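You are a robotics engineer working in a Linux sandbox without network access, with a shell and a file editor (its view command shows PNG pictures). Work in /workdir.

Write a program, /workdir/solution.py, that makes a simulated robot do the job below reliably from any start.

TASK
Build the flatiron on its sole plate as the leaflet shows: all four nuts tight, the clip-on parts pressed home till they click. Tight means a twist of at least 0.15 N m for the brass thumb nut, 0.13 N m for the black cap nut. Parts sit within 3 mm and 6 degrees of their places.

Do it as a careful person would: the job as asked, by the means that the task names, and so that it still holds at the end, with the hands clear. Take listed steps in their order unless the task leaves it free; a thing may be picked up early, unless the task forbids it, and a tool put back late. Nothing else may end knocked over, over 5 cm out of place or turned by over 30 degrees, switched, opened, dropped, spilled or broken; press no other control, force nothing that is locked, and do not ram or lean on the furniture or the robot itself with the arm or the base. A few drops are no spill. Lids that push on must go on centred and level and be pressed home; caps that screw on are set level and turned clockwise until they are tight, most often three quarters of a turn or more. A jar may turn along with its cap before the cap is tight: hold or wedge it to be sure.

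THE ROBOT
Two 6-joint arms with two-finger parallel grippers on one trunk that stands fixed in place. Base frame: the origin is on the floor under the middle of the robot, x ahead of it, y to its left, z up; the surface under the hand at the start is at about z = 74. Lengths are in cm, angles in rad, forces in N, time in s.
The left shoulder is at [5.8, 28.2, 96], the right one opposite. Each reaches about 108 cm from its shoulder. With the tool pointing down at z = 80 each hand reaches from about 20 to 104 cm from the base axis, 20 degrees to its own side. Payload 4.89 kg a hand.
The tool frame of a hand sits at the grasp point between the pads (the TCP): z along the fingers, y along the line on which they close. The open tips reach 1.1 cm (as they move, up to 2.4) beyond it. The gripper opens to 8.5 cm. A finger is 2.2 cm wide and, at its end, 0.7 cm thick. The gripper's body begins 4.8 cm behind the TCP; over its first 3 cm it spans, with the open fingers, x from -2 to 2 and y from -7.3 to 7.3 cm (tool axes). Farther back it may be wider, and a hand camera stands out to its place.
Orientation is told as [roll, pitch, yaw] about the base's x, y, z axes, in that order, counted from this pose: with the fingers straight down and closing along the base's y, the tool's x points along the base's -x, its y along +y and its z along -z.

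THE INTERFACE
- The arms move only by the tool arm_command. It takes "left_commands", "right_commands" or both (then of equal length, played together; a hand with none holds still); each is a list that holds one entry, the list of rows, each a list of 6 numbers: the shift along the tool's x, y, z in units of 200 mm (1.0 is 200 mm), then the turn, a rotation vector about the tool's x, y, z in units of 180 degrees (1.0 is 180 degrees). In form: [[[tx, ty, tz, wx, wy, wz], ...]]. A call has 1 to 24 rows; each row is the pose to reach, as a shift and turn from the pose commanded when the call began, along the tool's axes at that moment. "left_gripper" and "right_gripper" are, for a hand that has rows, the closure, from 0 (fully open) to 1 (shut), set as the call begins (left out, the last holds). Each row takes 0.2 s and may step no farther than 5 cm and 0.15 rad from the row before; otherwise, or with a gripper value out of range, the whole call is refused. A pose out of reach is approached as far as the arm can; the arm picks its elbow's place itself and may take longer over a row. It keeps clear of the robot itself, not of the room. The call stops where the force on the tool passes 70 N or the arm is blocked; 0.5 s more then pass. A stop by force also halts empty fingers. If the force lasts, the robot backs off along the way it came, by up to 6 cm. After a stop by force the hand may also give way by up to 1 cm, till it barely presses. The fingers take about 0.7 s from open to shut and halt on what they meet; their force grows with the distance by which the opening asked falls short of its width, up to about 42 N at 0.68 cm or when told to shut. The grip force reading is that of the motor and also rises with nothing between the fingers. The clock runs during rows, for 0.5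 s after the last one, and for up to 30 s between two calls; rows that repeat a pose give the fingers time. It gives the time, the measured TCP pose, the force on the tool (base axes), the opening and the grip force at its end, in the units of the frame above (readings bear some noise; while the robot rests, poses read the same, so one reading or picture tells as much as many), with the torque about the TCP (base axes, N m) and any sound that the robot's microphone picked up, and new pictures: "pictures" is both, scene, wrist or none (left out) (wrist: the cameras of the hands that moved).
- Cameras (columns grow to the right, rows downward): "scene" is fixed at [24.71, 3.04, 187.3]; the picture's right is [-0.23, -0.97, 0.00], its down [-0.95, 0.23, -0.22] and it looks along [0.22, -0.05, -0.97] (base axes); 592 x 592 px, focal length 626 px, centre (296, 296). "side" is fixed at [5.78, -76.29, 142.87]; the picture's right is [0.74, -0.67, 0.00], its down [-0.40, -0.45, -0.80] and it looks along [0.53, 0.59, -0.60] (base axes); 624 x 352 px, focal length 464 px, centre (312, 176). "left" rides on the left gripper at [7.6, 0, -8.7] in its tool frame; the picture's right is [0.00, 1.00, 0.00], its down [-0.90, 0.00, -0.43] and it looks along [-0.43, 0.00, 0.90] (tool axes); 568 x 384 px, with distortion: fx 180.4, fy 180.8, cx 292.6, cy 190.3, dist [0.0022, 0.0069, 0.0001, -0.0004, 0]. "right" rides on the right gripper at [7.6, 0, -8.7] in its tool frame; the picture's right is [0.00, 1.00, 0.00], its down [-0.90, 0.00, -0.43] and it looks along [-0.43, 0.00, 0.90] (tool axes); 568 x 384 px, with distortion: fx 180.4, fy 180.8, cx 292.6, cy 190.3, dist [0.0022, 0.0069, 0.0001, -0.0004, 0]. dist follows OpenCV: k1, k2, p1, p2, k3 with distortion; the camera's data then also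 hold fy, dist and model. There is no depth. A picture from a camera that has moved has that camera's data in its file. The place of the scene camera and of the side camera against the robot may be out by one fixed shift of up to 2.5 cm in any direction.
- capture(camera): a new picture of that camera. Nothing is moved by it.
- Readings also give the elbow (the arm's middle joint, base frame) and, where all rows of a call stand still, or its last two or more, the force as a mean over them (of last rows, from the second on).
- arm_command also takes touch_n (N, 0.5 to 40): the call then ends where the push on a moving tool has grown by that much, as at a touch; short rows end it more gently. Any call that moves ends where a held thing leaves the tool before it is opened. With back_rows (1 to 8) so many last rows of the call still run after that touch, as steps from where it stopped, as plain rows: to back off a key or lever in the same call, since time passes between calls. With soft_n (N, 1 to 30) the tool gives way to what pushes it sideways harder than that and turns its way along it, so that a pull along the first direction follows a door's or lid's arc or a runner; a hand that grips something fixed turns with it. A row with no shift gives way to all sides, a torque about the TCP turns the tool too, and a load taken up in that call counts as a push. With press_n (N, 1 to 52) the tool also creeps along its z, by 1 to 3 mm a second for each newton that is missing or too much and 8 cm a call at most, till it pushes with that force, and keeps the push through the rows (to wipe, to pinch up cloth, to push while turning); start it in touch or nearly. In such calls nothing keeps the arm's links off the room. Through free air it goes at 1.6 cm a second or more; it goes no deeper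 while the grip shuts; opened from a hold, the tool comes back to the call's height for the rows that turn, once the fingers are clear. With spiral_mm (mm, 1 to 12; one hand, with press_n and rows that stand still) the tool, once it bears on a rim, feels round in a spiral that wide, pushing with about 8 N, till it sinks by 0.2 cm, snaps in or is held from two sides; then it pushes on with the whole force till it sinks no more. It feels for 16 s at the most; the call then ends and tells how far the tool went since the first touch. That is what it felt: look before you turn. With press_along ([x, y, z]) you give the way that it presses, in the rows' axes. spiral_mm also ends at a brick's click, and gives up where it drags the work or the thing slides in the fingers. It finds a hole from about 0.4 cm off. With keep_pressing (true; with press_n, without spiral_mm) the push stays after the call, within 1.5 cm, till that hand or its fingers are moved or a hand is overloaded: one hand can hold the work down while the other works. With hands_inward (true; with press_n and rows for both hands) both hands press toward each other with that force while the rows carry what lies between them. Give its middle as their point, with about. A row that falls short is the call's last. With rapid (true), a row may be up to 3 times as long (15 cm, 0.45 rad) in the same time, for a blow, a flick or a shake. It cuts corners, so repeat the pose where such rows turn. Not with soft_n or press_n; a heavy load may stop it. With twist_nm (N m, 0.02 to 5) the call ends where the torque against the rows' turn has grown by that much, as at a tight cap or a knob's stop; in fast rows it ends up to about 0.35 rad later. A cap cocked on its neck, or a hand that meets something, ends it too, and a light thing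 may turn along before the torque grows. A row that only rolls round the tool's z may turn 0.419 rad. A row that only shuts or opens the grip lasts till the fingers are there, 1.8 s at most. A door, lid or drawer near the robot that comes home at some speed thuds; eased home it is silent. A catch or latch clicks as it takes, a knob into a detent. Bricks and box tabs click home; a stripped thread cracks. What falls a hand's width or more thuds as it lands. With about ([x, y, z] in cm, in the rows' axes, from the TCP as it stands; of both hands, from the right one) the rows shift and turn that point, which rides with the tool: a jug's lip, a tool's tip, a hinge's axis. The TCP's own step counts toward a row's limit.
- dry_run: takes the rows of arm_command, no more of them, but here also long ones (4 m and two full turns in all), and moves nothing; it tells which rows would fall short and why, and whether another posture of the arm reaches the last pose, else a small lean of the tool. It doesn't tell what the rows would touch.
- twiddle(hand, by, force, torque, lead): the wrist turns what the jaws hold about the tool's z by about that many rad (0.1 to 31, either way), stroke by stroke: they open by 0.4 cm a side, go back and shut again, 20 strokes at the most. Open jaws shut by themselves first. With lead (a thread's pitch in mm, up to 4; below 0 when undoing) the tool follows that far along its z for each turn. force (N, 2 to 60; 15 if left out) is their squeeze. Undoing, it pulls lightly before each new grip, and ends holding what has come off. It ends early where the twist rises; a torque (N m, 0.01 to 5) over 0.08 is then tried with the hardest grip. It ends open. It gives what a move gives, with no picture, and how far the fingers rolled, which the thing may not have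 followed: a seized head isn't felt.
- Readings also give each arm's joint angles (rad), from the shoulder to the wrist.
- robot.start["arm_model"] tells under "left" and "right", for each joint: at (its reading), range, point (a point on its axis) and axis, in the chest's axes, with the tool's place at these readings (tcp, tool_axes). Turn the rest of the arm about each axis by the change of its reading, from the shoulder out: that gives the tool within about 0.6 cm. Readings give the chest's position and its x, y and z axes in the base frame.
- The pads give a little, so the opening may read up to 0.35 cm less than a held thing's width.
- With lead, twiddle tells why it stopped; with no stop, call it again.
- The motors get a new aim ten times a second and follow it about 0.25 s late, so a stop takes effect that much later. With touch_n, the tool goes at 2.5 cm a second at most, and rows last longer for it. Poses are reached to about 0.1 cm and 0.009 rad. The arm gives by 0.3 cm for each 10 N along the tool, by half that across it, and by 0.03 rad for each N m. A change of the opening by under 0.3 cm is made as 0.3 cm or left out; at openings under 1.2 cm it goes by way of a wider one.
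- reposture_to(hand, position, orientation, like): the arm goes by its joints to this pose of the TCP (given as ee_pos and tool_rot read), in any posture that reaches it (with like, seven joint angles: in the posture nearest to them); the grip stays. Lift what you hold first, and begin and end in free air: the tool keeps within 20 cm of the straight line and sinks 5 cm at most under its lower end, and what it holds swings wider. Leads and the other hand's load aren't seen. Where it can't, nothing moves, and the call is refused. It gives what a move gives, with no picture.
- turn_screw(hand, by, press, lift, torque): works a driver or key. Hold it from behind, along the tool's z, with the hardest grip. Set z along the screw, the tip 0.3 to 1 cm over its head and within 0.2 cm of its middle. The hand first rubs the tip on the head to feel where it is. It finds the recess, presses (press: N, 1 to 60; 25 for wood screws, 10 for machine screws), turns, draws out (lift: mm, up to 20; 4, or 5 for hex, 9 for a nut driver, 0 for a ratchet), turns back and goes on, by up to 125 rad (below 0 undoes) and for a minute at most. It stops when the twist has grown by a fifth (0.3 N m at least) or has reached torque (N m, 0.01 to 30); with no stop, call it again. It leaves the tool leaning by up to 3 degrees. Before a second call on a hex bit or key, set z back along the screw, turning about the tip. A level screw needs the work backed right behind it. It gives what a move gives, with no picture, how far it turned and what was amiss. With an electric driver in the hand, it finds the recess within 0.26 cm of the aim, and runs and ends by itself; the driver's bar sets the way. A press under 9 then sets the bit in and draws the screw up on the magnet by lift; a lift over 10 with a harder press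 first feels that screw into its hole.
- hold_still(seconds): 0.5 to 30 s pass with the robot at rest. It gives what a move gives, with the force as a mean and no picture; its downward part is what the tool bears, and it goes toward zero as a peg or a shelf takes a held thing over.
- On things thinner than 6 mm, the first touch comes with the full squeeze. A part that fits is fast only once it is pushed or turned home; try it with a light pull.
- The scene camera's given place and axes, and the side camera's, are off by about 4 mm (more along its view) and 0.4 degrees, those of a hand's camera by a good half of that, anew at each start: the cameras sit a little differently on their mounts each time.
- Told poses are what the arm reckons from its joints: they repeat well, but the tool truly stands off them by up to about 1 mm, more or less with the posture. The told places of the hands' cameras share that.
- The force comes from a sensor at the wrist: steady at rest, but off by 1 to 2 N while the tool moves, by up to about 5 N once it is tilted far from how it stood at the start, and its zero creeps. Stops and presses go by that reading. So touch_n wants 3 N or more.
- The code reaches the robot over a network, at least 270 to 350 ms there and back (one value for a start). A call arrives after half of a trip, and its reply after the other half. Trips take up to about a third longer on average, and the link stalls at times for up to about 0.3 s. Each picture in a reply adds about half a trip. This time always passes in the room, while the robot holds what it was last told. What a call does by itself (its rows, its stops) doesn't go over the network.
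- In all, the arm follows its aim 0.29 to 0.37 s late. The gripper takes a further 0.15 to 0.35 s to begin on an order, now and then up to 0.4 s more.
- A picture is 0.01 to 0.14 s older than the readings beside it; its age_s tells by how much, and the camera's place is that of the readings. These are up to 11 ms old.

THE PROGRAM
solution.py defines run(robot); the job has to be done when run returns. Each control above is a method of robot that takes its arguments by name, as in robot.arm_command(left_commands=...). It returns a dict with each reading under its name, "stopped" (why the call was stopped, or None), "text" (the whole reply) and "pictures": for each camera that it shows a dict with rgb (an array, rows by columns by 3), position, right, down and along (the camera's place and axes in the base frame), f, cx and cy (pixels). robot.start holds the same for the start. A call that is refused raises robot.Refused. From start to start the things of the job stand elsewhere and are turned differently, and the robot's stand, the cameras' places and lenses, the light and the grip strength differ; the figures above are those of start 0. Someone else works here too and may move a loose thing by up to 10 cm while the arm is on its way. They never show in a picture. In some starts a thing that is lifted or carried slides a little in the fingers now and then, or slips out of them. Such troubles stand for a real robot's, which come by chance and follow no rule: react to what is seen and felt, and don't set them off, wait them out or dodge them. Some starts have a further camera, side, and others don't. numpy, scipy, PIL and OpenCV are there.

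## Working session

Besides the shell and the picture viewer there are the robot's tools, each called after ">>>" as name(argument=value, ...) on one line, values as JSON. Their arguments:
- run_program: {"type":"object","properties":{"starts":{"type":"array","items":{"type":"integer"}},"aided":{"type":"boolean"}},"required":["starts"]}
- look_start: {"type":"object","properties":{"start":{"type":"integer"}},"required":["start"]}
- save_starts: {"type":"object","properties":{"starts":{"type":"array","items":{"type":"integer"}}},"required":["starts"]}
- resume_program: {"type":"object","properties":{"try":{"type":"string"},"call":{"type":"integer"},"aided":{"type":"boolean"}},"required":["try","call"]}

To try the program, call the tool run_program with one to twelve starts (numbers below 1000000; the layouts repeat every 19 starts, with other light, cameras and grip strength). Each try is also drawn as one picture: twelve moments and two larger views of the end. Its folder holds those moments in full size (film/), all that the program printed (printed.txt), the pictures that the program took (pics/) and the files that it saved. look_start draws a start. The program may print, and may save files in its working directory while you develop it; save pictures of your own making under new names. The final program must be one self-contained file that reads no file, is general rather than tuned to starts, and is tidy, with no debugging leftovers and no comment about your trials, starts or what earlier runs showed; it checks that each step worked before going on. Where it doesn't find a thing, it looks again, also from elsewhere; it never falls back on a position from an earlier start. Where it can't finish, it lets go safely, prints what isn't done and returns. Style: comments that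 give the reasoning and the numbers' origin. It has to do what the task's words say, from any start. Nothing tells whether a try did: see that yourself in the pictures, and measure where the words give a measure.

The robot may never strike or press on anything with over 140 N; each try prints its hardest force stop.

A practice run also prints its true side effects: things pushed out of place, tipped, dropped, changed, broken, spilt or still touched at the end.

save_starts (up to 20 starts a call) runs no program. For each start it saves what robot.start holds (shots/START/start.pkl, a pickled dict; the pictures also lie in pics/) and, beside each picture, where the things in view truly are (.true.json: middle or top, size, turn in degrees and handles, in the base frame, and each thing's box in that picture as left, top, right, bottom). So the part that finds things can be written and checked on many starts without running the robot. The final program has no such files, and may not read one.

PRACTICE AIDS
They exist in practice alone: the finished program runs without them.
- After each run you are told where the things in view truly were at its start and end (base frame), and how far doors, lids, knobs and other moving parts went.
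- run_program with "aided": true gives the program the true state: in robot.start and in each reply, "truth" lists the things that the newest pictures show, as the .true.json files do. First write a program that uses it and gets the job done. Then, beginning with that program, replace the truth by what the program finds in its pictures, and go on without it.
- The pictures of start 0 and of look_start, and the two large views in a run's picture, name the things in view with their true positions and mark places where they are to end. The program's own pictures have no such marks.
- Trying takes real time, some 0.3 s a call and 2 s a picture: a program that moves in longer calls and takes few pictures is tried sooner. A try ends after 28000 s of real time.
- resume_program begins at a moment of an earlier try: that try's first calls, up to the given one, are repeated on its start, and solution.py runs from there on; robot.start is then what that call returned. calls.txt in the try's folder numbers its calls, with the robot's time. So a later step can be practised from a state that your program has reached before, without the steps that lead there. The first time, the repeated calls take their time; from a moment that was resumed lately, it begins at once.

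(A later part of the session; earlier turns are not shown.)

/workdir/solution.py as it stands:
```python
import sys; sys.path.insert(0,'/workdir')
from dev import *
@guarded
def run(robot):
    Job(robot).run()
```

```bash
cd /workdir; sed -n 38,95p src/d_find.py; cat src/g_plan.py src/h_hands.py
```

```text
    def __init__(self, board, things=()):
        self.board = board
        self.heights = np.full((480, 640), TABLE_TOP, np.float32)
        pieces = [carry(board, p) for p in BOARD.shape.pieces + FITTINGS.pieces]
        for points in pieces:
            outline = cv2.convexHull(self.cells(points)[:, ::-1].astype(np.int32))
            cv2.fillConvexPoly(self.heights, outline, float(points[:, 2].max()))
        self.heights[:4 * 18] = 81  # the beam that bears the robot's arms
        if things:
            cloud = np.vstack([thing.cloud for thing in things])
            np.maximum.at(self.heights, tuple(self.cells(cloud).T), cloud[:, 2])
            self.heights = cv2.morphologyEx(self.heights, cv2.MORPH_CLOSE, np.ones((3, 3)))
        self.widened = {0: self.heights}

    def cells(self, points):
        return np.clip(np.rint(points[..., :2] * 4 + (0, 320)).astype(int), 0, (479, 639))

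    def under(self, points, margin=0):
        """The greatest height within a margin of each point."""
        if margin not in self.widened:
            disc = cv2.getStructuringElement(cv2.MORPH_ELLIPSE, (int(8 * margin) + 1,) * 2)
            self.widened[margin] = cv2.dilate(self.heights, disc)
        cells = self.cells(points)
        return self.widened[margin][cells[..., 0], cells[..., 1]]

    def is_flat(self, points):
        return self.under(points, 0.5).max() - self.under(points).min() < 0.1

    def overlap(self, points, margin=0):
        """How far the points would have to be lifted to be clear; below 0 if they are."""
        return (self.under(points, margin) - points[:, 2]).max()

    def headroom(self, points):
        """The lift that lets the points pass safely, also over a part 3.5 cm high that someone has moved."""
        return max(self.overlap(points, 2.0) + 1.5, BOARD_TOP + 4.2 - points[:, 2].min())

    def settle(self, shape, T, tips=(0.05, 0.1, 0.17, 0.25, 0.35, 0.48, 0.6)):
        """The pose in which the part comes to rest here: tipped whichever way lets its weight sink lowest."""
        turns = [(0, 0, 0)] + [(t * np.cos(a), t * np.sin(a), 0) for t in tips for a in np.arange(12) * PI / 6]
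        turns = Rotation.from_rotvec(turns).as_matrix()
        centre = carry(T, shape.centroid)
        points = carry(T, shape.points[::len(shape.points) // 250 + 1]) - centre
        points = points @ turns.transpose(0, 2, 1) + centre
        lifts = (self.under(points) - points[..., 2]).max(1)
        best = np.argmin(lifts + 0.1 * np.arccos(np.minimum(turns[:, 2, 2], 1)))
        return pose(centre + lifts[best] * EZ, turns[best]) @ pose(-centre) @ T


def chart_step(kind):
    return 0.4 if kind.large else 0.2


@functools.cache
def silhouettes(kind, rest):
    """For each heading of a part lying in that way: its turn, and per paint a kernel that weighs the
    silhouette against a rim about it."""
    shape, step, lying = kind.shape, chart_step(kind), kind.rests[rest]


# ----------------------------------------------------------------------------
# Choosing how to hold a part and where to put it down
# ----------------------------------------------------------------------------

class Grasp:
    """The tool's pose in a part's frame. The tips reach by depth beyond the middle of the grip."""

    def __init__(self, grip, approach, side, depth, offset=0.0):
        self.grip, self.width = grip, grip.width
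        across = side * grip.across
        self.T = pose(grip.middle, np.c_[np.cross(across, approach), across, approach])
        self.T = self.T @ pose((offset, 0, depth - tip(grip.width)))


class Hold:
    """The grasp that a hand has on what it holds."""

    def __init__(self, arm):
        self.width, self.T = round(arm.width, 1), inv(arm.held.T)


def fitting_grasps(kind):
    return [Grasp(grip, -EZ, side, grip.middle[2] - grip.tips)
            for grip in kind.grips if grip.tips is not None for side in (1, -1)]


class Station:
    """The hand on a part that has the pose T: how wide the fingers can open there, and what speaks against it."""

    def __init__(self, arm, ground, T, grasp, backs=(0,), raised=0.0):
        self.T, self.grasp, self.tool = T, grasp, T @ grasp.T
        self.cost = np.inf
        poses = [shifted(self.tool @ pose(-back * EZ), raised * EZ) for back in backs]
        misses = sum((np.array(gap(self.tool, miss)) < (2.5, 0.5)).all() for miss in arm.misses)
        # Play between pad and part, and margin round the hand, from ample to tight.
        for cost, (play, margin) in enumerate(((0.7, 0.5), (0.55, 0.25), (0.35, 0.25), (0.3, 0))):
            self.opening = min(grasp.width + 2 * play, WIDEST)
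            # The tips reach farthest once they are shut, and may then graze what the part lies on.
            checks = [(shifted(poses[0], 0.08 * EZ), grasp.width)] + [(P, self.opening) for P in poses]
            if all(ground.overlap(carry(P, gripper_cloud(width)), margin) < -0.04 for P, width in checks):
                self.joints = arm.chain.solve(self.tool)
                around = poses[-1], shifted(poses[-1], 10 * EZ)
                if self.joints is not None and all(arm.chain.solve(P, 0.06) is not None for P in around):
                    self.cost = cost + 6 * misses + 0.2 * np.abs(self.joints - arm.chain.home)[4:].sum()
                return


def cheapest(options):
    best = min(options, key=lambda option: option.cost, default=None)
    return best if best and np.isfinite(best.cost) else None


def same_poses(thing):
    """The poses in which a part looks as it does; of one on its side, only those that keep its y level."""
    twins = thing.kind.twins if thing.T[2, 2] ** 2 > 0.5 else [np.eye(4), turned(z=PI)][:2 - thing.kind.spin % 2]
    return [thing.T @ twin for twin in twins]


def plan_pick(arm, ground, thing, grasp):
    """The hand comes in along its fingers, so that line has to be free as well."""
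    return cheapest(Station(arm, ground, T, grasp, (0, 1.5, 3.5)) for T in same_poses(thing))


def plan_seat(arm, ground, kind, seat, grasp):
    """The fingers may end a little short: the part is let go 0.5 cm above its seat at the most."""
    return cheapest(Station(arm, ground, seat @ twin, grasp, raised=0.5) for twin in kind.twins)


class Plan:
    """Where an arm takes a part and where it brings it: to its seat, to a clear spot, or to the other hand,
    which then has a plan of its own."""

    def __init__(self, arm, pick, place, cost=0.0, to_seat=False):
        self.arm, self.pick, self.place, self.to_seat = arm, pick, place, to_seat
        self.cost = cost + pick.cost + place.cost if pick and place else np.inf
        self.then = None


def plan_fit(arm, ground, thing, seat):
    """Takes a part that stands more or less upright straight to its seat."""
    if thing.T[2, 2] < 0.75:
        return None
    kind = thing.kind
    return cheapest(Plan(arm, plan_pick(arm, ground, thing, grasp), plan_seat(arm, ground, kind, seat, grasp),
                         0.0 if kind is DIAL else 1.5 * kind.grips.index(grasp.grip), to_seat=True)
                    for grasp in fitting_grasps(kind))


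DEPTHS = (1.0, 0.7, 0.45, 0.25, 0.05, -0.15)


@functools.cache
def turning_grasps(kind, rest):
    """Grasps with which a part can be put down in its rest of that number, best first.

    The hand leans one way as it takes the part and the other way as it lets go. Each grasp comes with
    the part's pose above a floor at height 0. Where the fingers would meet the floor first, the part
    drops the last millimetres, or is let go leaning by less than half of what would topple it.
    """
    rest = kind.rests[rest]
    up = rest[2, :3]
    found = []
    for grip in kind.grips:
        if abs(grip.across @ up) > 0.2:
            continue
        aside = np.cross(grip.across, up)
        for way, lean, short in itertools.product((1, -1), np.arange(0, 1.15, 0.09), (0, 0.12, 0.24, 0.36)):
            approach = -np.cos(lean) * up - way * np.sin(lean) * aside
            T = rest @ pose(turn=-way * short * grip.across)
            base = carry(rest, kind.shape.corners - kind.shape.centroid)
            foot = base[base[:, 2] < base[:, 2].min() + 0.05]
            if short > min(lean, 0.5 * np.arctan2(np.abs(foot @ (rest[:3, :3] @ aside)).max(), -foot[0, 2])):
                continue
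            T = shifted(T, -carry(T, kind.shape.corners)[:, 2].min() * EZ)
            for side, depth, offset in itertools.product((1, -1), DEPTHS, np.arange(-3, 4) * 0.25):
                grasp = Grasp(grip, approach, side, depth, offset)
                drop = max(0.0, 0.12 - lowest_point(T @ grasp.T, grip.width))
                if drop < 0.35:
                    cost = 6 * short + 8 * drop + 3 * (1 - depth) ** 2 + 3 * (depth < 0) + 2 * offset ** 2 + 0.5 * lean
                    found.append((cost + 0.2 * norm(grip.middle - kind.shape.centroid), grasp, shifted(T, drop * EZ)))
    return sorted(found, key=lambda option: option[0])


def lowest_point(tool, width):
    return min((shape.corners @ tool[2, :3]).min() for shape in (fingers(width), HAND)) + tool[2, 3]


def turning_picks(arm, ground, thing, rest):
    """The best few of the turning grasps that the part allows where it lies, each as a station and a pose."""
    kind, floor = thing.kind, ground.under(thing.cloud).min()
    found = []
    for cost, grasp, T in turning_grasps(kind, next(k for k, way in enumerate(kind.rests) if way is rest)):
        if found and cost > min(option[0] for option in found):
            break
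        tools = (T @ grasp.T for T in same_poses(thing))
        if any(tool[2, 2] < -0.45 and lowest_point(tool, grasp.width) > floor + 0.12 for tool in tools):
            pick = plan_pick(arm, ground, thing, grasp)
            if pick:
                found.append((cost + 0.6 * pick.cost, pick, T))
    return [option[1:] for option in sorted(found, key=lambda option: option[0])[:4]]


def clear_spots(arm, ground, thing, T, grasp, joints, away=0.0):
    """Stations at clear spots on the board near the part, with room round them for either hand to work.

    With its fingers down, an arm works freely from 37 to 85 cm off its first axis.
    """
    shape = thing.kind.shape
    spots = carry(ground.board, np.mgrid[-13:14:2, -39:40:2, 0:1].reshape(3, -1).T)
    spots = spots[(ground.under(spots, 3.0) < BOARD_TOP + 0.02) & (norm(spots - thing.centre, axis=1) > away)]
    for side in (1, -1):
        spots = spots[np.abs(norm(spots[:, :2] - arm.chain.points[0, :2] * (1, side), axis=1) - 61) < 24]
    # A leaning hand needs room, so spots away from the iron and the leaflet come first.
    crowding = np.maximum(ground.under(spots, 9.0) - SOLE_TOP - 3, 0)
    costs = norm(spots - thing.centre, axis=1) + 0.5 * norm(spots - ground.board[:3, 3], axis=1) + 2 * crowding
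    options = []
    for spot in spots[np.argsort(costs)]:
        for yaw in np.arange(8) * PI / 4:
            there = pose(spot, (0, 0, yaw)) @ shifted(T, -carry(T, shape.centroid) * (1, 1, 0))
            points = carry(there, shape.cloud)
            if ground.under(points, 1.5).max() < BOARD_TOP + 0.02 and ground.under(points).min() > BOARD_TOP - 0.02:
                place = Station(arm, ground, there, grasp)
                if np.isfinite(place.cost):
                    place.cost += 0.15 * np.abs(place.joints - joints).sum() + 0.02 * norm(spot - thing.centre)
                    options.append(place)
        if len(options) > 30:
            break
    return sorted(options, key=lambda place: place.cost)


def plan_turn(arm, ground, thing, rest, away, usable):
    """Takes a part and puts it down on the board in the given way, where it will be usable."""
    kind = thing.kind
    plans = (Plan(arm, pick, place) for pick, T in turning_picks(arm, ground, thing, rest)
             for place in clear_spots(arm, ground, thing, T, pick.grasp, pick.joints, away))
    return next((plan for plan in itertools.islice(plans, 30)
                 if usable(Thing(kind, ground.settle(kind.shape, levelled(kind, plan.place.T), tips=())))), None)


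def plan_clear(arm, ground, thing, away, usable=bool):
    """Takes a part to a clear spot, lying in the way that needs the least turning."""
    kind = thing.kind
    for rest in sorted(kind.rests, key=lambda rest: -max((thing.T @ twin)[2, :3] @ rest[2, :3] for twin in kind.twins)):
        plan = rest is not UPSIDE_DOWN and plan_turn(arm, ground, thing, rest, away, usable)
        if plan:
            return plan
    return None


def plan_hand_over(giver, taker, ground, thing, seat):
    """The handle lies on its side and is too long to be turned between the fingers. So one hand takes it by one
    end of its grip and leans it halfway over, and the other takes it from its top."""
    side = np.sign(thing.T[2, 1])
    top, flank = unit(np.array([0, -giver.sign, 1.0])), side * unit(np.array([0, giver.sign, 1.0]))
    grasps = [(Grasp(grip, -side * EY, way, depth), depth)
              for grip, way, depth in itertools.product(HANDLE.grips[2:], (1, -1), (0.9, 0.5))]
    for ahead, height in itertools.product((-3, 3), (92, 98)):
        meeting = pose((ground.board[0, 3] + ahead, 0, height), np.c_[np.cross(flank, top), flank, top]) @ pose(-5 * EZ)
        given = cheapest(Plan(giver, plan_pick(giver, ground, thing, grasp), Station(giver, ground, meeting, grasp),
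                              -2 * depth) for grasp, depth in grasps)
        taken = given and cheapest(
            Plan(taker, Station(taker, ground, meeting, grasp, (0, 10)), plan_seat(taker, ground, HANDLE, seat, grasp),
                 to_seat=True)
            for grasp in fitting_grasps(HANDLE) if norm(grasp.grip.middle - given.pick.grasp.grip.middle) > 4.2)
        if taken:
            given.then = taken
            return given
    return None


def plan_unload(arm, ground):
    """A spot for what the hand holds, in the way to lie that leans the hand least.

    The thin plates go back on their rails, as they are hard to take from a flat top.
    """
    kind, grasp = arm.held.kind, Hold(arm)
    if kind in (HEATER, INSULATOR):
        rails = [ground.board @ pose((x, 29.8, 0.93), (0, 0, -PI / 2)) for x in range(-10, 11, 2)]
        station = cheapest(Station(arm, ground, T, grasp) for T in rails
                           if ground.overlap(carry(T, kind.shape.cloud), 1.5) < 0.05)
        if station:
            return station
    lying = max((rest @ twin for rest in kind.rests for twin in kind.twins), key=lambda T: -(T @ grasp.T)[2, 2])
    lowest = min(carry(lying, kind.shape.corners)[:, 2].min(), lowest_point(lying @ grasp.T, grasp.width) - 0.12)
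    thing = Thing(kind, arm.tool @ arm.held.T)
    return cheapest(clear_spots(arm, ground, thing, shifted(lying, -lowest * EZ), grasp, arm.chain.home))


def plan_next(arms, ground, thing, seat):
    """The best thing to do with a part: to fit it as it lies, to stand it up where it can then be taken, or to
    bring it to a clear spot from where one of those will work."""
    def first(plans):
        return next(filter(None, plans), None)

    def fitting(thing):
        return first(plan_fit(arm, ground, thing, seat) for arm in arms)

    def standing(thing):
        if thing.kind is HANDLE:
            return first(plan_hand_over(*pair, ground, thing, seat) for pair in (arms, arms[::-1]))
        # An upright part that can't be fitted is in a bad place.
        return first(plan_turn(arm, ground, thing, UPRIGHT, 5 * (thing.T[2, 2] > 0.75), fitting) for arm in arms)

    def clearing(usable):
        return first(plan_clear(arm, ground, thing, 3, usable) for arm in arms)

    return (fitting(thing) or standing(thing) or clearing(lambda there: fitting(there) or standing(there))
            or clearing(bool))


# ----------------------------------------------------------------------------
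# Taking parts, turning them over and putting them down
# ----------------------------------------------------------------------------

def pick(bench, thing, plan):
    arm, station, kind, grasp = plan.arm, plan.pick, thing.kind, plan.pick.grasp
    bench.take_turn(arm)
    arm.open(station.opening)
    arm.travel(station.tool @ pose(-3.5 * EZ), bench.ground())
    # The part may have been moved while the arm was on its way.
    view = arm.look()
    seen = fit(kind, thing.T, [view], LEVEL, (4, 2))
    score = agreement(kind, seen, [view])
    keep(f'hover_{kind.name}', [view], Thing(kind, seen, score), thing.T)  #DEV
    log('hover', kind.name, score, (seen - thing.T)[:3, 3])  #DEV
    if score < 0.3 * thing.score or gap(seen, thing.T)[0] > 0.4:
        raise Trouble(f'the {kind.name} has moved')
    arm.misses.append(station.tool)
    if arm.touch(station.tool) and gap(arm.tool, station.tool)[0] > 0.25:
        raise Trouble(f'the fingers met something beside the {kind.name}')
    if not arm.close_on(grasp.width):
        raise Trouble(f'the fingers missed the {kind.name}')
    arm.misses.pop()
    # The pads centre the part and line it up; only along them does it keep the place that was seen.
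    miss = carry(inv(arm.tool) @ station.T, grasp.grip.middle) - carry(inv(grasp.T), grasp.grip.middle)
    arm.held = Thing(kind, shifted(inv(grasp.T), miss * (1, 0, 1)), thing.score)
    bench.loose.remove(thing)
    arm.lift(4)


def check_held(arm):
    """Parts may slide in the fingers, downward and about the line of the grip; the picture tells how far."""
    held, view = arm.held, arm.look(past_load=False)
    kind, T, axes = held.kind, arm.tool @ held.T, arm.tool[:3, :3]
    pads = carry(arm.tool, (0, 0, tip(arm.width) - 0.5))
    slack = (0.02, 0.15, 0.02, 0.3, 0.03, 0.3) if kind.large else (0.01, 0.03, 0.01, 0.04, 0.02, 0.3)
    options = []
    for pitch, drop in itertools.product((0, 0.1, -0.1, 0.2, -0.2, 0.35, -0.35), (0, 0.3)):
        start = shifted(nudged(T, pads, axes, np.array([0, pitch, 0, 0, 0, 0])), -drop * EZ)
        seen = fit(kind, start, [view], slack, (4, 3, 2), axes)
        distance, angle = gap(T, seen)
        score = agreement(kind, seen, [view])
        options.append((score - 0.1 * distance - (0.1 if kind.large else 0.5) * angle, score, seen))
    _, score, seen = max(options, key=lambda option: option[0])
    keep(f'held_{kind.name}', [view], Thing(kind, seen, score), T)  #DEV
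    log('held', kind.name, agreement(kind, T, [view]), score, 'shift', carry(inv(arm.tool) @ seen, carry(inv(T), pads)) - carry(inv(arm.tool), pads), 'turn', rotvec(inv(arm.tool) @ seen @ inv(held.T)))  #DEV
    if score < 0.15:
        raise Trouble(f'the {kind.name} sits askew in the fingers')
    held.T = inv(arm.tool) @ seen


def put_down(bench, arm, station):
    held = arm.held
    goal = station.T @ inv(held.T)
    if arm.chain.solve(shifted(goal, 2 * EZ), 0.06) is None:
        goal = station.tool
    arm.travel(shifted(goal, 2 * EZ), bench.ground())
    arm.touch(shifted(goal, -0.05 * EZ), 0.15)
    bench.loose.append(Thing(held.kind, goal @ held.T, held.score))
    arm.let_go(station.opening)


def relocate(bench, thing, plan):
    pick(bench, thing, plan)
    check_held(plan.arm)
    put_down(bench, plan.arm, plan.place)


def set_aside(bench, thing):
    """Moves a part that is in another one's way; tells whether there was a way to."""
    for arm in bench.arms_for(thing.centre):
        bench.inspect(arm, thing)
        plan = plan_clear(arm, bench.ground(thing), thing, away=10)
        if plan:
            relocate(bench, thing, plan)
            return True
    return False


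def hand_over(bench, thing, given):
    taken = given.then
    giver, taker, meeting = given.arm, taken.arm, given.place.T
    pick(bench, thing, given)
    ground = bench.ground()
    check_held(giver)
    giver.travel(meeting @ inv(giver.held.T), ground)
    check_held(giver)
    giver.settle(meeting @ inv(giver.held.T))
    taker.open(taken.pick.opening + 1)
    taker.travel(taken.pick.tool @ pose(-10 * EZ), ground)
    taker.move(taken.pick.tool @ pose(-4 * EZ))
    # The two arms' own reckonings differ by a few mm, so the second hand goes by what it sees.
    view = taker.look().behind([(fingers(round(giver.width, 1)), giver.tool)])
    seen = fit(thing.kind, giver.tool @ giver.held.T, [view], (0.02,) * 3 + (0.2,) * 3, (5, 3, 2))
    keep('meeting', [view], Thing(thing.kind, seen, agreement(thing.kind, seen, [view])), meeting)  #DEV
    log('meeting', agreement(thing.kind, seen, [view]), (seen - meeting)[:3, 3], rotvec(inv(meeting) @ seen))  #DEV
    if agreement(thing.kind, seen, [view]) < 0.2:
        raise Trouble(f'the {thing.kind.name} is not where the hands were to meet')
    if taker.touch(seen @ taken.pick.grasp.T) or not taker.close_on(taken.pick.grasp.width):
        raise Trouble(f'the second hand missed the {thing.kind.name}')
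    giver.held, taker.held = None, Thing(thing.kind, inv(taken.pick.grasp.T), thing.score)
    giver.open(given.pick.opening + 0.6)
    giver.move(giver.aim @ pose(-12 * EZ), 2.0)
    bench.park(giver)


def tidy_up(bench):
    """Gets both hands clear and empty. What a hand holds is put down on the board, wherever that is now."""
    for arm in sorted(bench.arms, key=lambda arm: arm.held is not None):
        arm.rest()
        if arm.held:
            arm.lift(5)
        elif not arm.parked:
            arm.open(arm.width + 0.6)
            arm.move(arm.aim @ pose(-4 * EZ), 1.0)
            bench.park(arm)
    for arm in bench.arms:
        if arm.held:
            bench.find_board()
            bench.take_turn(arm)
            station = plan_unload(arm, bench.ground())
            if station is None:
                raise Trouble(f'there is no room to put the {arm.held.kind.name} down')
            put_down(bench, arm, station)
            bench.park(arm)
```

```bash
cd /workdir; cat src/i_task.py; cat dev.py; cat build.py
```

```text
# ----------------------------------------------------------------------------
# The leaflet's steps
# ----------------------------------------------------------------------------

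class Step:
    """A part and its seat on the iron.

    parent:  the part that shows best where the seat is, and is therefore measured first
    engaged: the part has found its way in once it is no higher than this above its seat
    clips:   whether it has to be pressed home
    twist:   the torque at which a nut counts as tight
    """

    def __init__(self, kind, seat, parent, engaged, clips=False, twist=0.0):
        self.kind, self.seat, self.parent, self.engaged = kind, pose(seat), parent, engaged
        self.clips, self.twist = clips, twist
        self.done = False
        self.brought = False  # whether the part has been over its seat, so that it may have stayed there


def leaflet_steps():
    """The seats' heights are the sums of the parts' thicknesses. A clip begins to bear 0.3 to 0.4 cm above its
    seat and a nut meets its thread at 0.5 cm, whereas a part that has missed stands at 0.6 cm or more."""
    return [
        Step(HEATER, (0, 0, 0), SOLE, 0.7),
        Step(INSULATOR, (0, 0, 0.4), SOLE, 0.7),
        Step(PRESSURE_PLATE, (0, 0, 0.8), SOLE, 0.4),
        Step(BRASS_NUT, (STUD, 0, 1.4), SOLE, 0.7, twist=0.15),
        Step(BRASS_NUT, (-STUD, 0, 1.4), SOLE, 0.7, twist=0.15),
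        Step(TERMINAL, (-6.6, 0, 1.4), SOLE, 0.35, clips=True),
        Step(FUSE, (-2.0, -2.15, 1.84), SOLE, 0.6, clips=True),
        Step(THERMOSTAT, (0, 0, 1.4), SOLE, 0.35, clips=True),
        Step(COVER, (0, 0, 0), SOLE, 0.3),
        Step(DECK, (0, 0, 3.5), COVER, 0.3),
        Step(CAP_NUT, (STUD, 0, 4.2), DECK, 0.7, twist=0.13),
        Step(CAP_NUT, (-STUD, 0, 4.2), DECK, 0.7, twist=0.13),
        Step(DIAL, (0, 0, 4.2), DECK, 0.55, clips=True),
        Step(HANDLE, (0, 0, 4.2), DECK, 0.45, clips=True),
        Step(LAMP, (6.52, 0, 9.67), HANDLE, 0.55, clips=True),
        Step(HEEL_REST, (-8.57, 0, 4.95), HANDLE, 0.7, clips=True),
        Step(CORD_GUARD, (-6.63, 0, 9.67), HANDLE, 0.55, clips=True),
    ]


class Job:
    ATTEMPTS = 6

    def __init__(self, robot):
        self.bench = Bench(robot)
        self.steps = leaflet_steps()

    def parent(self, step):
        return next(thing for thing in self.bench.built if thing.kind is step.parent)

    def seat(self, step):
        parent_seat = next((other.seat for other in self.steps if other.kind is step.parent), np.eye(4))
        return self.parent(step).T @ inv(parent_seat) @ step.seat

    def fetch(self, step):
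        """Brings the step's part into a hand in a way that it can be fitted; gives that hand's plan."""
        for _ in range(6):
            things = [thing for thing in self.bench.loose if thing.kind is step.kind]
            if not things:
                raise Trouble(f'the {step.kind.name} is not to be seen')
            plan = self.take(step, max(things, key=lambda thing: thing.score + 0.3 * thing.T[2, 2]))
            if plan:
                return plan
        raise Trouble(f'the {step.kind.name} does not stay upright')

    def take(self, step, thing):
        """Takes the part and gives the plan for fitting it, or else frees it or turns it over and gives None."""
        bench = self.bench
        arms = bench.arms_for(thing.centre)
        bench.inspect(arms[0], thing)
        if any(set_aside(bench, other) for other in bench.loose if other.lies_on(thing)):
            return None
        plan = plan_next(arms, bench.ground(thing), thing, self.seat(step))
        if plan and plan.arm is not arms[0]:
            # The arms' own reckonings differ by a few mm, so each goes by its own camera.
            bench.inspect(plan.arm, thing)
            plan = plan_next(arms[::-1], bench.ground(thing), thing, self.seat(step))
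        if not plan:
            neighbours = sorted((other for other in bench.loose if other is not thing), key=thing.distance)
            if not any(set_aside(bench, other) for other in neighbours if thing.distance(other) < 5):
                raise Trouble(f'there is no way to take the {step.kind.name}')
            return None
        log('plan', plan.arm.side, 'fit' if plan.to_seat else 'hand over' if plan.then else 'relocate', plan.pick.cost, plan.place.cost, 'lean', [round(float(np.arccos(min(1, -s.tool[2, 2]))), 2) for s in (plan.pick, plan.place)])  #DEV
        if plan.to_seat:
            pick(bench, thing, plan)
            return plan
        (hand_over if plan.then else relocate)(bench, thing, plan)
        return plan.then

    def line_up(self, step, plan):
        """Holds the part just above its seat, which is measured with the hand turned as it will work there."""
        bench, arm, parent = self.bench, plan.arm, self.parent(step)
        check_held(arm)
        views = bench.views_of(arm, parent, pose(turn=plan.place.tool[:3, :3]))
        seen = bench.measure(parent, views)
        keep(f'parent_{parent.kind.name}', views, seen, parent.T)  #DEV
        log('parent', parent.kind.name, seen.score, seen.T[:3, 3], (seen.T - parent.T)[:3, 3], heading(seen.T[:, 0]))  #DEV
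        # The handle's rounded edges show less clearly than those of the plates.
        if seen.score < (0.3 if parent.kind is HANDLE else 0.42):
            raise Trouble(f'the {parent.kind.name} is not where it was')
        parent.T = seen.T
        seat = min((self.seat(step) @ twin for twin in step.kind.twins), key=lambda T: gap(T, plan.place.T)[1])
        ground = bench.ground()
        lift = max(ground.overlap(carry(seat, step.kind.shape.cloud), 0.25), 0.6) + 0.8
        step.brought = True
        arm.travel(shifted(seat @ inv(arm.held.T), (lift + 0.5) * EZ), ground)
        check_held(arm)
        arm.settle(shifted(seat @ inv(arm.held.T), lift * EZ))
        return seat

    def lower(self, step, arm, seat):
        """Lowers the part until it touches. If it is still too high, a light push helps it past a chamfer or into
        a funnel, and failing that the hand feels round for the hole."""
        def height():
            return (arm.tool @ arm.held.T - seat)[2, 3]

        arm.touch(shifted(arm.aim, (-0.15 - height()) * EZ), 0.15)
        log('lowered', (arm.tool @ arm.held.T - seat)[:3, 3])  #DEV
        for search in ({}, {'spiral_mm': 3}, {'spiral_mm': 3}, {'spiral_mm': 5}):
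            if height() > step.engaged:
                arm.press(11, **search)
                if step.kind.large:
                    check_held(arm)
                log('spiralled' if search else 'pushed', (arm.tool @ arm.held.T - seat)[:3, 3], arm.force)  #DEV
        if height() > step.engaged:
            raise Trouble(f'the {step.kind.name} does not go in')

    def insert(self, step, plan):
        """Gets the part into its seat. While the hand still has it, a miss needs only a new look at the iron."""
        for attempts_left in (2, 1, 0):
            try:
                seat = self.line_up(step, plan)
                checkpoint(self, 'lined', plan, seat)  #DEV
                self.lower(step, plan.arm, seat)
                return seat
            except Trouble as trouble:
                if not (attempts_left and plan.arm.held):
                    raise
                print(f'{trouble}; lining up again')
                log('TROUBLE in hand', trouble)  #DEV
                plan.arm.rest()
                plan.arm.lift(6)
                self.bench.find_board()
                self.bench.take_turn(plan.arm)

    @staticmethod
    def press_home(arm):
        """Clips take 5 to 45 N; 52 N is the most that the robot presses with."""
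        for force in (22, 52, 52):
            if not arm.clicked:
                arm.press(force)
                log('pressed', force, arm.tool[:3, 3], arm.clicked)  #DEV

    def push_home(self, step, arm, seat):
        """Presses on the part's top with the shut fingers, for a part that sinks deeper than they can follow."""
        top = carry(seat, step.kind.shape.corners)[:, 2].max()
        tool = shifted(levelled_hand(arm.aim), (*seat[:2, 3], top + tip(0)))
        arm.open(0)
        arm.travel(shifted(tool, 1.5 * EZ), self.bench.ground())
        arm.touch(shifted(tool, -0.3 * EZ), 0.15)
        log('top', arm.tool[:3, 3] - tool[:3, 3])  #DEV
        self.press_home(arm)
        arm.lift(4)

    @staticmethod
    def nut_tool(arm, nut, seat):
        """Where the hand turns a nut: the finger tips stay 0.7 cm above its seat, clear of the pockets."""
        return shifted(levelled_hand(arm.aim), (*nut.centre[:2], seat[2, 3] + 0.7 + tip(nut.kind.grips[0].width)))

    @staticmethod
    def tighten(step, arm, tool):
        """Turns a nut down: some six turns at a pitch of 0.8 mm. Tells whether it became tight.

        Half as much torque again as is needed covers the sensor's error, and it has to be met twice running.
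        """
        stops = 0
        for _ in range(9):
            arm.settle(tool)
            arm.call('twiddle', hand=arm.side, by=12.0, lead=0.8, torque=1.5 * step.twist)
            stops = stops + 1 if 'torque asked' in (arm.reply['stopped'] or '') else 0
            if stops == 2:
                return True
        return False

    def look_at_seat(self, step, arm, seat):
        """The part as it shows on or above its seat, and how far it stands out; None if it does not show there.

        The edges of the parts below it lie close by, so it counts as seated unless another pose is clearly better.
        """
        kind = step.kind
        views = self.bench.views_of(arm, Thing(kind, seat), levelled_hand(arm.aim))

        def fitted(height, slack):
            T = fit(kind, shifted(seat, height * EZ), views, slack, (5, 3, 2))
            return Thing(kind, T, agreement(kind, T, views))

        seated = fitted(0, LEVEL)
        other = max((fitted(height, FREE) for height in (0, 0.6, 1.3, 2.1, 3, 4, 5)), key=lambda thing: thing.score)
        seen = other if other.score > max(seated.score + 0.12, 0.3) else seated
        off = carry(inv(seat), seen.centre) - kind.shape.middle
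        axis = 0 if kind is FUSE else 2
        tilt = norm(np.cross(seen.T[:3, axis], seat[:3, axis]))
        keep(f'placed_{kind.name}', views, seen, seat)  #DEV
        log('PLACED', kind.name, seated.score, other.score, off, tilt, 'other', carry(inv(seat), other.centre) - kind.shape.middle)  #DEV
        if seen.score < 0.2 or norm(off[:2]) > 3:
            return None, np.inf
        return seen, max(off[2] + 0.5 * tilt * kind.shape.radius, norm(off[:2]) - 0.3)

    def complete(self, step, seat):
        self.bench.built.append(Thing(step.kind, seat))
        step.done = True
        checkpoint(self, 'placed')  #DEV

    def do(self, step):
        plan = self.fetch(step)
        arm, tight = plan.arm, True
        arm.clicked = False
        seat = self.insert(step, plan)
        if step.clips and step.kind is not FUSE:
            self.press_home(arm)
        if step.twist:
            # The fingers open first, so that the nut levels itself on its thread.
            nut, arm.held = Thing(step.kind, arm.tool @ arm.held.T), None
            arm.open(arm.width + 0.8)
            tight = self.tighten(step, arm, self.nut_tool(arm, nut, seat))
        arm.let_go(plan.place.opening)
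        if step.clips and not arm.clicked:
            self.push_home(step, arm, seat)
        # A click is proof enough; anything else is looked at.
        if not (step.clips and arm.clicked) and not (tight and self.look_at_seat(step, arm, seat)[1] < 0.3):
            raise Trouble(f'the {step.kind.name} is not home')
        self.complete(step, seat)

    def take_up_again(self, step):
        """Finishes a part that has stayed in its seat. One that only lies on the iron counts as loose again."""
        bench, seat = self.bench, self.seat(step)
        arm = bench.arms_for(seat[:3, 3])[0]
        elsewhere = [thing for thing in bench.loose if thing.kind is step.kind and norm(thing.centre - seat[:3, 3]) > 4]
        if sum(thing.score > 0.5 for thing in elsewhere) == sum(s.kind is step.kind and not s.done for s in self.steps):
            return
        bench.take_turn(arm)
        seen, height = self.look_at_seat(step, arm, seat)
        if seen is None:
            return
        bench.loose = [thing for thing in bench.loose if thing.kind is not step.kind or thing in elsewhere]
        if height > step.engaged:
            bench.loose.append(seen)
            return
        arm.clicked, tight = False, True
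        if step.clips:
            self.push_home(step, arm, seat)
        if step.twist:
            tool = self.nut_tool(arm, seen, seat)
            arm.open(step.kind.grips[0].width + 1)
            arm.travel(shifted(tool, 3.5 * EZ), bench.ground())
            tight = not arm.touch(tool) and self.tighten(step, arm, tool)
            arm.let_go(arm.width)
        if not arm.clicked and not (tight and self.look_at_seat(step, arm, seat)[1] < 0.3):
            raise Trouble(f'the {step.kind.name} is not home')
        self.complete(step, seat)

    def start_over(self, step):
        """Finds out afresh where everything is."""
        tidy_up(self.bench)
        self.bench.survey([other.kind for other in self.steps if not other.done])
        if step.brought:
            self.take_up_again(step)
            step.brought = False

    def run(self):
        for step in (step for step in self.steps if not step.done):
            for attempt in range(self.ATTEMPTS):
                try:
                    if attempt or not self.bench.surveys:
                        self.start_over(step)
                        checkpoint(self, 'surveyed')  #DEV
                    if not step.done:
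                        self.do(step)
                    break
                except Trouble as trouble:
                    print(f'{trouble}; starting over with the {step.kind.name}')
                    log('TROUBLE', trouble)  #DEV
            if not step.done:
                break
        self.finish()

    def finish(self):
        for _ in range(3):
            try:
                tidy_up(self.bench)
                break
            except Trouble as trouble:
                print(trouble)
        undone = [step.kind.name for step in self.steps if not step.done]
        print('not fitted: ' + ', '.join(undone) if undone else 'the flatiron is built')
"""dev: load src/*.py into one namespace, with logging helpers"""
import os; os.environ['OMP_NUM_THREADS']=os.environ['OPENBLAS_NUM_THREADS']='1'
import glob,pickle,sys,time,json,copyreg,traceback
for _f in sorted(glob.glob('/workdir/src/*.py')):
    exec(compile(open(_f).read(),_f,'exec'),globals())
cv2.setNumThreads(1)
np.set_printoptions(precision=3,suppress=True,linewidth=200)
KINDS={k.name:k for k in list(globals().values()) if isinstance(k,Kind)}
def _kind(n): return KINDS[n]
copyreg.pickle(Kind,lambda k:(_kind,(k.name,)))
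class Proxy:
    """counts calls, logs them to log.txt"""
    now=None
    def __init__(s,robot): s._r=robot; s.n=0; s.t=0; s.start=robot.start; s.Refused=robot.Refused; Proxy.now=s; s.last=robot.start; s.f=open('log.txt','a',buffering=1)
    def __getattr__(s,name):
        def f(**k):
            r=getattr(s._r,name)(**k); s.n+=1; s.t=r.get('t',s.t); s.last=r
            opts={a:b for a,b in k.items() if not a.endswith('commands') and a not in('rapid','pictures')}
            extra=[l for l in r['text'].split('\n') if not l.startswith(('left_','right_','chest','t:')) and 'joints allow' not in l and 'picture' not in l.lower() and l.strip()]
            if opts or extra or name!='arm_command':
                h='left' if 'left_commands' in k or k.get('hand')=='left' else 'right'
                s.f.write(f"      [{s.n} {s.t:.0f}s] {name} {opts} -> {r.get(h+'_ee_pos')} w={r.get(h+'_gripper_width')} F={r.get(h+'_wrist_force')} M={r.get(h+'_torque')} {' | '.join(extra)}\n")
            return r
        return f
def log(*a):
    p=Proxy.now; t=' '.join(f'{x:.3f}' if isinstance(x,float) else str(x) for x in a)
    if p: p.f.write(f'[{p.n} {p.t:.0f}s] {t}\n')
    else: print(t)
def _pack(v): return dict(rgb=cv2.imencode('.png',v.rgb.astype(np.uint8))[1],f=v.focal[0],fy=v.focal[1],cx=v.centre[0]+.5,cy=v.centre[1]+.5,dist=v.lens,camera=v.camera,tool=v.tool,w=round(2*v.screens[0][0].pieces[0][:,1].min(),1))
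def _unpack(p):
    v=View(dict(p,rgb=cv2.imdecode(p['rgb'],1)),p['camera'],[(fingers(p['w']),p['tool'])]); v.tool=p['tool']; return v
def keep(tag,views,*rest):
    if Proxy.now: pickle.dump(([_pack(v) for v in views],rest),open(f'k{Proxy.now.n:04}_{tag}.pkl'.replace(' ','_'),'wb'))
def kept(f):
    v,rest=pickle.load(open(f,'rb')); return ([_unpack(p) for p in v],*rest)
def overlay(K,T,v,n=300,half=None,gam=.7,dots=True,more=()):
    S=K.shape; c=v.project(carry(T,S.middle))
    h=half or max(12,np.abs(v.project(carry(T,S.corners))-c).max()*1.25); h=min(h,250); s=n/2/h
    A=np.array([[s,0,n/2-s*c[0]],[0,s,n/2-s*c[1]]]); im=cv2.warpAffine(v.rgb[...,::-1].copy(),A,(n,n),flags=cv2.INTER_CUBIC); im=(255*(np.clip(im,0,255)/255.)**gam).astype(np.uint8)
    if dots:
      for (k,t),col in zip([(K,T),*more],[(255,255,0)]+[(255,0,255)]*9):
        for q in v.project(Edges(k,t,[v],2).points)@A[:,:2].T+A[:,2]: cv2.circle(im,(int(q[0]*16),int(q[1]*16)),12,col,-1,cv2.LINE_AA,4)
    return im
def sheet(ims,cols,out='/workdir/v/a.png'):
    ims=list(ims)+[ims[0]*0]*(-len(ims)%cols); cv2.imwrite(out,np.vstack([np.hstack(ims[i:i+cols]) for i in range(0,len(ims),cols)]))
def guarded(f):
    def run(robot):
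        try: f(Proxy(robot))
        except Exception: log('CRASH',traceback.format_exc()); print('crash')
    return run
def checkpoint(job,tag,*rest):
    p=Proxy.now; arms=job.bench.arms; saved=[(a.robot,a.reply) for a in arms]
    for a in arms: a.robot=None; a.reply={k:v for k,v in a.reply.items() if k not in('pictures','truth')}
    pickle.dump((job,*rest),open(f'c{p.n:04}_{tag}.pkl'.replace(' ','_'),'wb'))
    for a,(r,q) in zip(arms,saved): a.robot=r; a.reply=q
def restore(robot,run,n):
    job,*rest=pickle.load(open(glob.glob(f'/workdir/runs/{run}/c{n:04}_*.pkl')[0],'rb')); robot.n=n
    for a in job.bench.arms:
        a.robot=robot
        a.chain.highest[2:4]=np.minimum(a.chain.highest[2:4],(2.76,4.65)); a.clicked=False; a.parking=pose((40,66*a.sign,106))@DOWN; a.held_width=a.width
    for old,new in zip(job.steps,leaflet_steps()): keepers={k:v for k,v in old.__dict__.items() if k in('done','brought')}; old.__dict__.update(new.__dict__); old.__dict__.update(keepers)
    return (job,*rest)
def _grip(n,i): return KINDS[n].grips[i]
copyreg.pickle(Grip,lambda g:next((_grip,(k.name,k.grips.index(g))) for k in KINDS.values() if g in k.grips))
def _soft(f):
    def g(*a,**k):
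        try: return f(*a,**k)
        except Trouble: raise
        except Exception as e:
            if not Proxy.now or type(e).__name__ not in('ValueError','IndexError','LinAlgError','AttributeError','TypeError','KeyError','StopIteration','error','ZeroDivisionError','QhullError','UnboundLocalError','NameError'): raise
            log('CRASH',traceback.format_exc()); raise Trouble('crash')
    return g
Job.do=_soft(Job.do); Job.start_over=_soft(Job.start_over)
import glob,sys,shutil,os
if sys.argv[1:2]==['dev']:
    body=sys.argv[2] if len(sys.argv)>2 else 'Job(robot).run()'
    open('/workdir/solution.py','w').write("import sys; sys.path.insert(0,'/workdir')\nfrom dev import *\n@guarded\ndef run(robot):\n    "+body.replace('; ','\n    ')+"\n")
else:
    t=open('/workdir/head.txt').read()+''.join(l for f in sorted(glob.glob('/workdir/src/*.py')) for l in open(f) if '#DEV' not in l)
    t+='\n\ndef run(robot):\n    Job(robot).run()\n'
    out=sys.argv[1] if sys.argv[1:] else '/workdir/solution.py'
    open(out,'w').write(t); compile(t,out,'exec')
    print(len(t.split('\n')),'lines; long:',[i+1 for i,l in enumerate(t.split('\n')) if len(l)>120])
```

```bash
cd /workdir; grep -l dry_run runs/*/*.txt 2>/dev/null | head; ls runs/021_start116 | head -20; grep -h -m3 -i "dry_run" runs/*/printed.txt | head -5; grep -n "would meet" runs/021_start1{16,22,32}/log.txt | cut -c1-420 | awk 'NR<4 || NR%15==0' | head -12; nproc
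```

```text
runs/017_start20/calls.txt
c0068_surveyed.pkl
c0091_lined.pkl
c0099_placed.pkl
c0121_lined.pkl
c0129_placed.pkl
c0152_lined.pkl
c0160_placed.pkl
c0182_lined.pkl
c0215_placed.pkl
calls.txt
film
film.png
k0014_overview.pkl
k0032_survey.pkl
k0049_calib_right.pkl
k0068_calib_left.pkl
k0068_survey.pkl
k0075_inspect_heating_element.pkl
k0078_hover_heating_element.pkl
k0082_held_heating_element.pkl
runs/021_start116/log.txt:70:      [224 608s] arm_command {} -> [25.65, -24.69, 83.01] w=3.51 F=[-0.2, 0.3, -0.4] M=[-0.03, -0.01, 0.01] left hand out of reach, approached as far as the arm can: row 10 (row 10: the arm would meet the other arm; short by 1.7 cm and 0.017 rad)
runs/021_start116/log.txt:73:      [227 612s] arm_command {} -> [25.74, -24.66, 84.0] w=4.13 F=[-0.3, 0.0, -1.0] M=[0.01, -0.05, 0.01] left hand out of reach, approached as far as the arm can: row 2 (row 2: the arm would meet the other arm; short by 1.0 cm and 0.0 rad)
runs/021_start116/log.txt:76:      [230 616s] arm_command {} -> [25.73, -24.65, 84.08] w=4.72 F=[-0.4, 0.1, -1.1] M=[0.0, -0.05, 0.01] left hand out of reach, approached as far as the arm can: row 1 (row 1: the arm would meet the other arm; short by 0.9 cm and 0.0 rad)
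runs/021_start122/log.txt:133:      [494 1306s] arm_command {} -> [37.12, -4.15, 80.89] w=4.83 F=[-0.2, 1.0, 0.6] M=[-0.1, 0.05, -0.12] left hand out of reach, approached as far as the arm can: row 6 (row 6: the arm would meet the robot's body; short by 0.4 cm and 0.0 rad)
2
```

```bash
cd /workdir; cat mock.py | head -120; cat mk.sh lg.sh; cat head.txt
```

```text
"""kinematic mock: python mock.py k... (k<19 real layout; k>=19: layout k%19 with 5 random parts thrown elsewhere)"""
import dev
from dev import *
from data import KN; KN={**KN,**KINDS}
CL=pickle.load(open('cl.pkl','rb')); START=pickle.load(open('shots/0/start.pkl','rb'))
def layout(k,rng):
    L=k%19; items=[c for c in CL if c[0]==L and c[2] is not None]
    tr=json.load(open(glob.glob(f'shots/{L}/**/*scene.true.json',recursive=True)[0])); tr=tr if isinstance(tr,list) else tr['things']
    f=[x for x in tr if x['name']=='thermal fuse'][0]['centre']; B=pose((f[0]+10.5,f[1]-2.95,BOARD_TOP))
    if k>=38: B=shifted(B,(rng.uniform(-2,5),rng.uniform(-6,6),0))
    by=B[:3,3]-(f[0]+10.5,f[1]-2.95,BOARD_TOP)
    th=[Thing(KN[c[1]],shifted(spun(KN[c[1]],c[2]),by),.9) for c in items]
    fixed=[Thing(SOLE,B@SOLE_ON_BOARD),Thing(STUDS,B@SOLE_ON_BOARD),Thing(LEAFLET,shifted(B,(22,4,-.9)))]
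    def throw(kind,rest,others):
        for _ in range(999):
            T=shifted(B,(rng.uniform(-19,18),rng.uniform(-35,35),0))@turned(z=rng.uniform(-PI,PI))@rest@pose(-kind.shape.middle)
            t=Thing(kind,Ground(B).settle(kind.shape,T),.9)
            if min(t.distance(o) for o in others+fixed)>.4 and Ground(B,others+fixed).under(t.cloud,.3).max()<76: return t
    for kind in dict.fromkeys(s.kind for s in leaflet_steps()):
        while sum(t.kind is kind for t in th)<sum(s.kind is kind for s in leaflet_steps()): th.append(throw(kind,kind.rests[0],th))
    for t in th:
        if t.kind in(FUSE,HEATER,INSULATOR,DECK):
            c=[x for x in tr if KN[x['name']] is t.kind][0]['centre']; t.T=pose(by+c,(0,0,-PI/2))@pose(-t.kind.shape.middle); continue
        if t.kind is DIAL and t.T[2,2]<0: t.T=about_middle(DIAL,t.T,UPSIDE_DOWN)
        lv=levelled(t.kind,t.T)
        if gap(lv,t.T)[1]<.07: t.T=lv
        if t.cloud[:,2].min()<75.3 and not(t.kind is HANDLE and t.T[2,2]>.9): t.T=shifted(t.T,Ground(B).overlap(carry(t.T,t.kind.shape.points))*EZ*(1 if gap(lv,t.T)[1]<.07 else .5))
    if k>=19:
        for i in rng.choice(len(th),5,replace=False):
            kind=th[i].kind; th[i]=throw(kind,kind.rests[rng.integers(len(kind.rests))],th[:i]+th[i+1:])
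    return B,fixed[2],th
class Fake:
    class Refused(Exception): pass
    def __init__(s):
        s.start=START; s.r={k:v for k,v in START.items()}; s.t=0; s.n=0; s.ch={h:Chain(START['arm_model'][h],START['chest position']) for h in('left','right')}
        s.T={h:pose(START[h+'_ee_pos'])@DOWN for h in s.ch}; s.bad=[]
    def arm_command(s,**k):
        h='left' if 'left_commands' in k else 'right'; rows=k[h+'_commands'][0]; assert 1<=len(rows)<=24,len(rows)
        T0=P=s.T[h]; m=3 if k.get('rapid') else 1
        for i,r in enumerate(rows):
            T=T0@pose(np.array(r[:3])*20,np.array(r[3:])*PI); d,a=gap(P,T); P=T
            if d>5*m or a>.15*m: raise s.Refused(f'row {d} {a}')
            if (i%3==0 or d>2) and d>.01 and not reach(s.ch[h],T): s.bad.append((h,T[:3,3].round(1),s.where()))
        s.T[h]=T; s.t+=.2*len(rows)+1.1; s.n+=1
        s.r.update({h+'_ee_pos':T[:3,3],h+'_tool_rot':Rotation.from_matrix((T@DOWN)[:3,:3]).as_euler('xyz'),'stopped':None,'heard':'snap' if 'press_n' in k else None})
        if h+'_gripper' in k: s.r[h+'_gripper_width']=8.5*(1-k[h+'_gripper'])
        q=s.ch[h].solve(T,-.1)
        if q is not None: s.r[h+'_joint angles']=np.insert(q,2,0)
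        return dict(s.r)
    def where(s): return '/'.join(f.name for f in traceback.extract_stack() if f.filename.endswith(('f_bench.py','h_hands.py','i_task.py')) and f.name not in('run','do','fetch'))
    def twiddle(s,**k): s.t+=90; return dict(s.r,stopped='torque asked')
def reach(ch,goal):
    j=ch.home.copy()
    for _ in range(40):
        T,axes,points=ch.forward(j); miss=np.r_[goal[:3,3]-T[:3,3],30*np.cross(T[:3,2],goal[:3,2])]
        if norm(miss)<.05: return ((j>ch.lowest)&(j<ch.highest))[:5].all()
        J=np.c_[np.cross(axes,T[:3,3]-points),30*(axes-np.outer(axes@T[:3,2],T[:3,2]))].T[:,:5]; st=np.linalg.solve(J.T@J+np.eye(5),J.T@miss); j[:5]+=st/max(1,np.abs(st).max()/.4)
    return False
class V:
    def __init__(s,*a): s.screens=[]
    def behind(s,x): return s
def go(k,verbose=False):
    rng=np.random.default_rng(k); B,L,th=layout(k,rng); r=Fake(); out=[]
    dev.View=V; dev.fit=lambda kind,T,*a,**kw:T; dev.agreement=lambda *a:.9; dev.Charts=lambda kind,*a:kind; dev.identify=lambda c,p,kn,g:Thing(c,g,.9)
    dev.find_board=lambda v:B; dev.find_leaflet=lambda *a:L.T; dev.calibrate=lambda *a:None; dev.keep=dev.checkpoint=lambda *a:None
    def find_all(kinds,*a): return list(th) if j.bench.surveys<2 else list(j.bench.loose)
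    dev.find_all=find_all
    def lg(*a):
        if a[0]=='plan': out.append(f"{cur[0]}:{a[1][0]}-{a[2][:3]}"+(f"({a[3]:.1f})" if a[3]>2 else ''))
        elif a[0].startswith('TROUBLE'): out.append(f'!!{a[1]}')
    dev.log=lg; dev.print=lambda *a:None
    def close_on(arm,w): r.r[arm.side+'_gripper_width']=arm.width=arm.held_width=w; return True
    Arm.close_on=close_on
    def put(bench,arm,st):
        PUT(bench,arm,st); t=bench.loose[-1]; t.T=Ground(B).settle(t.kind.shape,levelled(t.kind,t.T),tips=())
    dev.put_down=put; cur=['']
    def take(self,step,thing): cur[0]=thing.kind.name[:4]; return TAKE(self,step,thing)
    Job.take=take
    def aside(bench,thing): ok=ASIDE(bench,thing); out.append(f'aside[{thing.kind.name} {ok}]'); return ok
    dev.set_aside=aside
    j=Job(r); j.ATTEMPTS=2; t0=time.time(); j.run()
    short=[o for o in out if not o.endswith('-fit')]
    print(k,'OK' if all(s.done for s in j.steps) else 'FAILED',f'{r.t:.0f}s cpu {time.time()-t0:.0f}',' '.join(out if verbose else short),flush=True)
    for w in dict.fromkeys(b[2] for b in r.bad): print('   short:',w,[b[:2] for b in r.bad if b[2]==w][:2],flush=True)
    return j
PUT=dev.put_down; TAKE=Job.take; ASIDE=dev.set_aside
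if __name__=='__main__':
    for k in sys.argv[1:]:
        try: go(int(k))
        except Exception: print(k,"CRASH",traceback.format_exc()[-700:]); break
#!/bin/bash
# mk.sh list: run the mock on two cores
a=(); b=(); i=0; for k in "$@"; do if ((i++%2)); then b+=($k); else a+=($k); fi; done
timeout 570 python mock.py "${a[@]}" > /tmp/m1.txt 2>&1 & timeout 570 python mock.py "${b[@]}" > /tmp/m2.txt 2>&1; wait; cat /tmp/m1.txt /tmp/m2.txt | sed -E 's/array//g' | cut -c1-${W:-300}
#!/bin/bash
# lg.sh RUN [from-line]: compact log
cat runs/$1*/log.txt | sed -E "s/stops so far: [0-9]+, the hardest at [0-9]+ N ?\\|? ?//" | grep -v "{} -> .*\] $" | grep -v "_gripper': " | sed -E "s/stopped in row ([0-9]+) \([a-z]+ hand\): the force on the tool changed by as much as was asked[^|]*/TOUCH row \1/; s/'press_along': \[[^]]*\]//; s/arm_command //; s/'hand': '[a-z]+', //; s/^ +/  /" | tail -n +${2:-1} | cut -c1-${W:-330}
"""Builds the flatiron on its sole plate, in the order of the leaflet.

The hand cameras find the board and the parts: by colour and silhouette first, then by fitting each
part's shape to the edges in close views. Parts that lie on their side are stood up, and each one is
looked at again in the fingers, lowered by touch and then pressed till it clicks or turned till it is
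tight. Whenever a check fails, the hands are emptied and the bench is surveyed afresh.
"""
```

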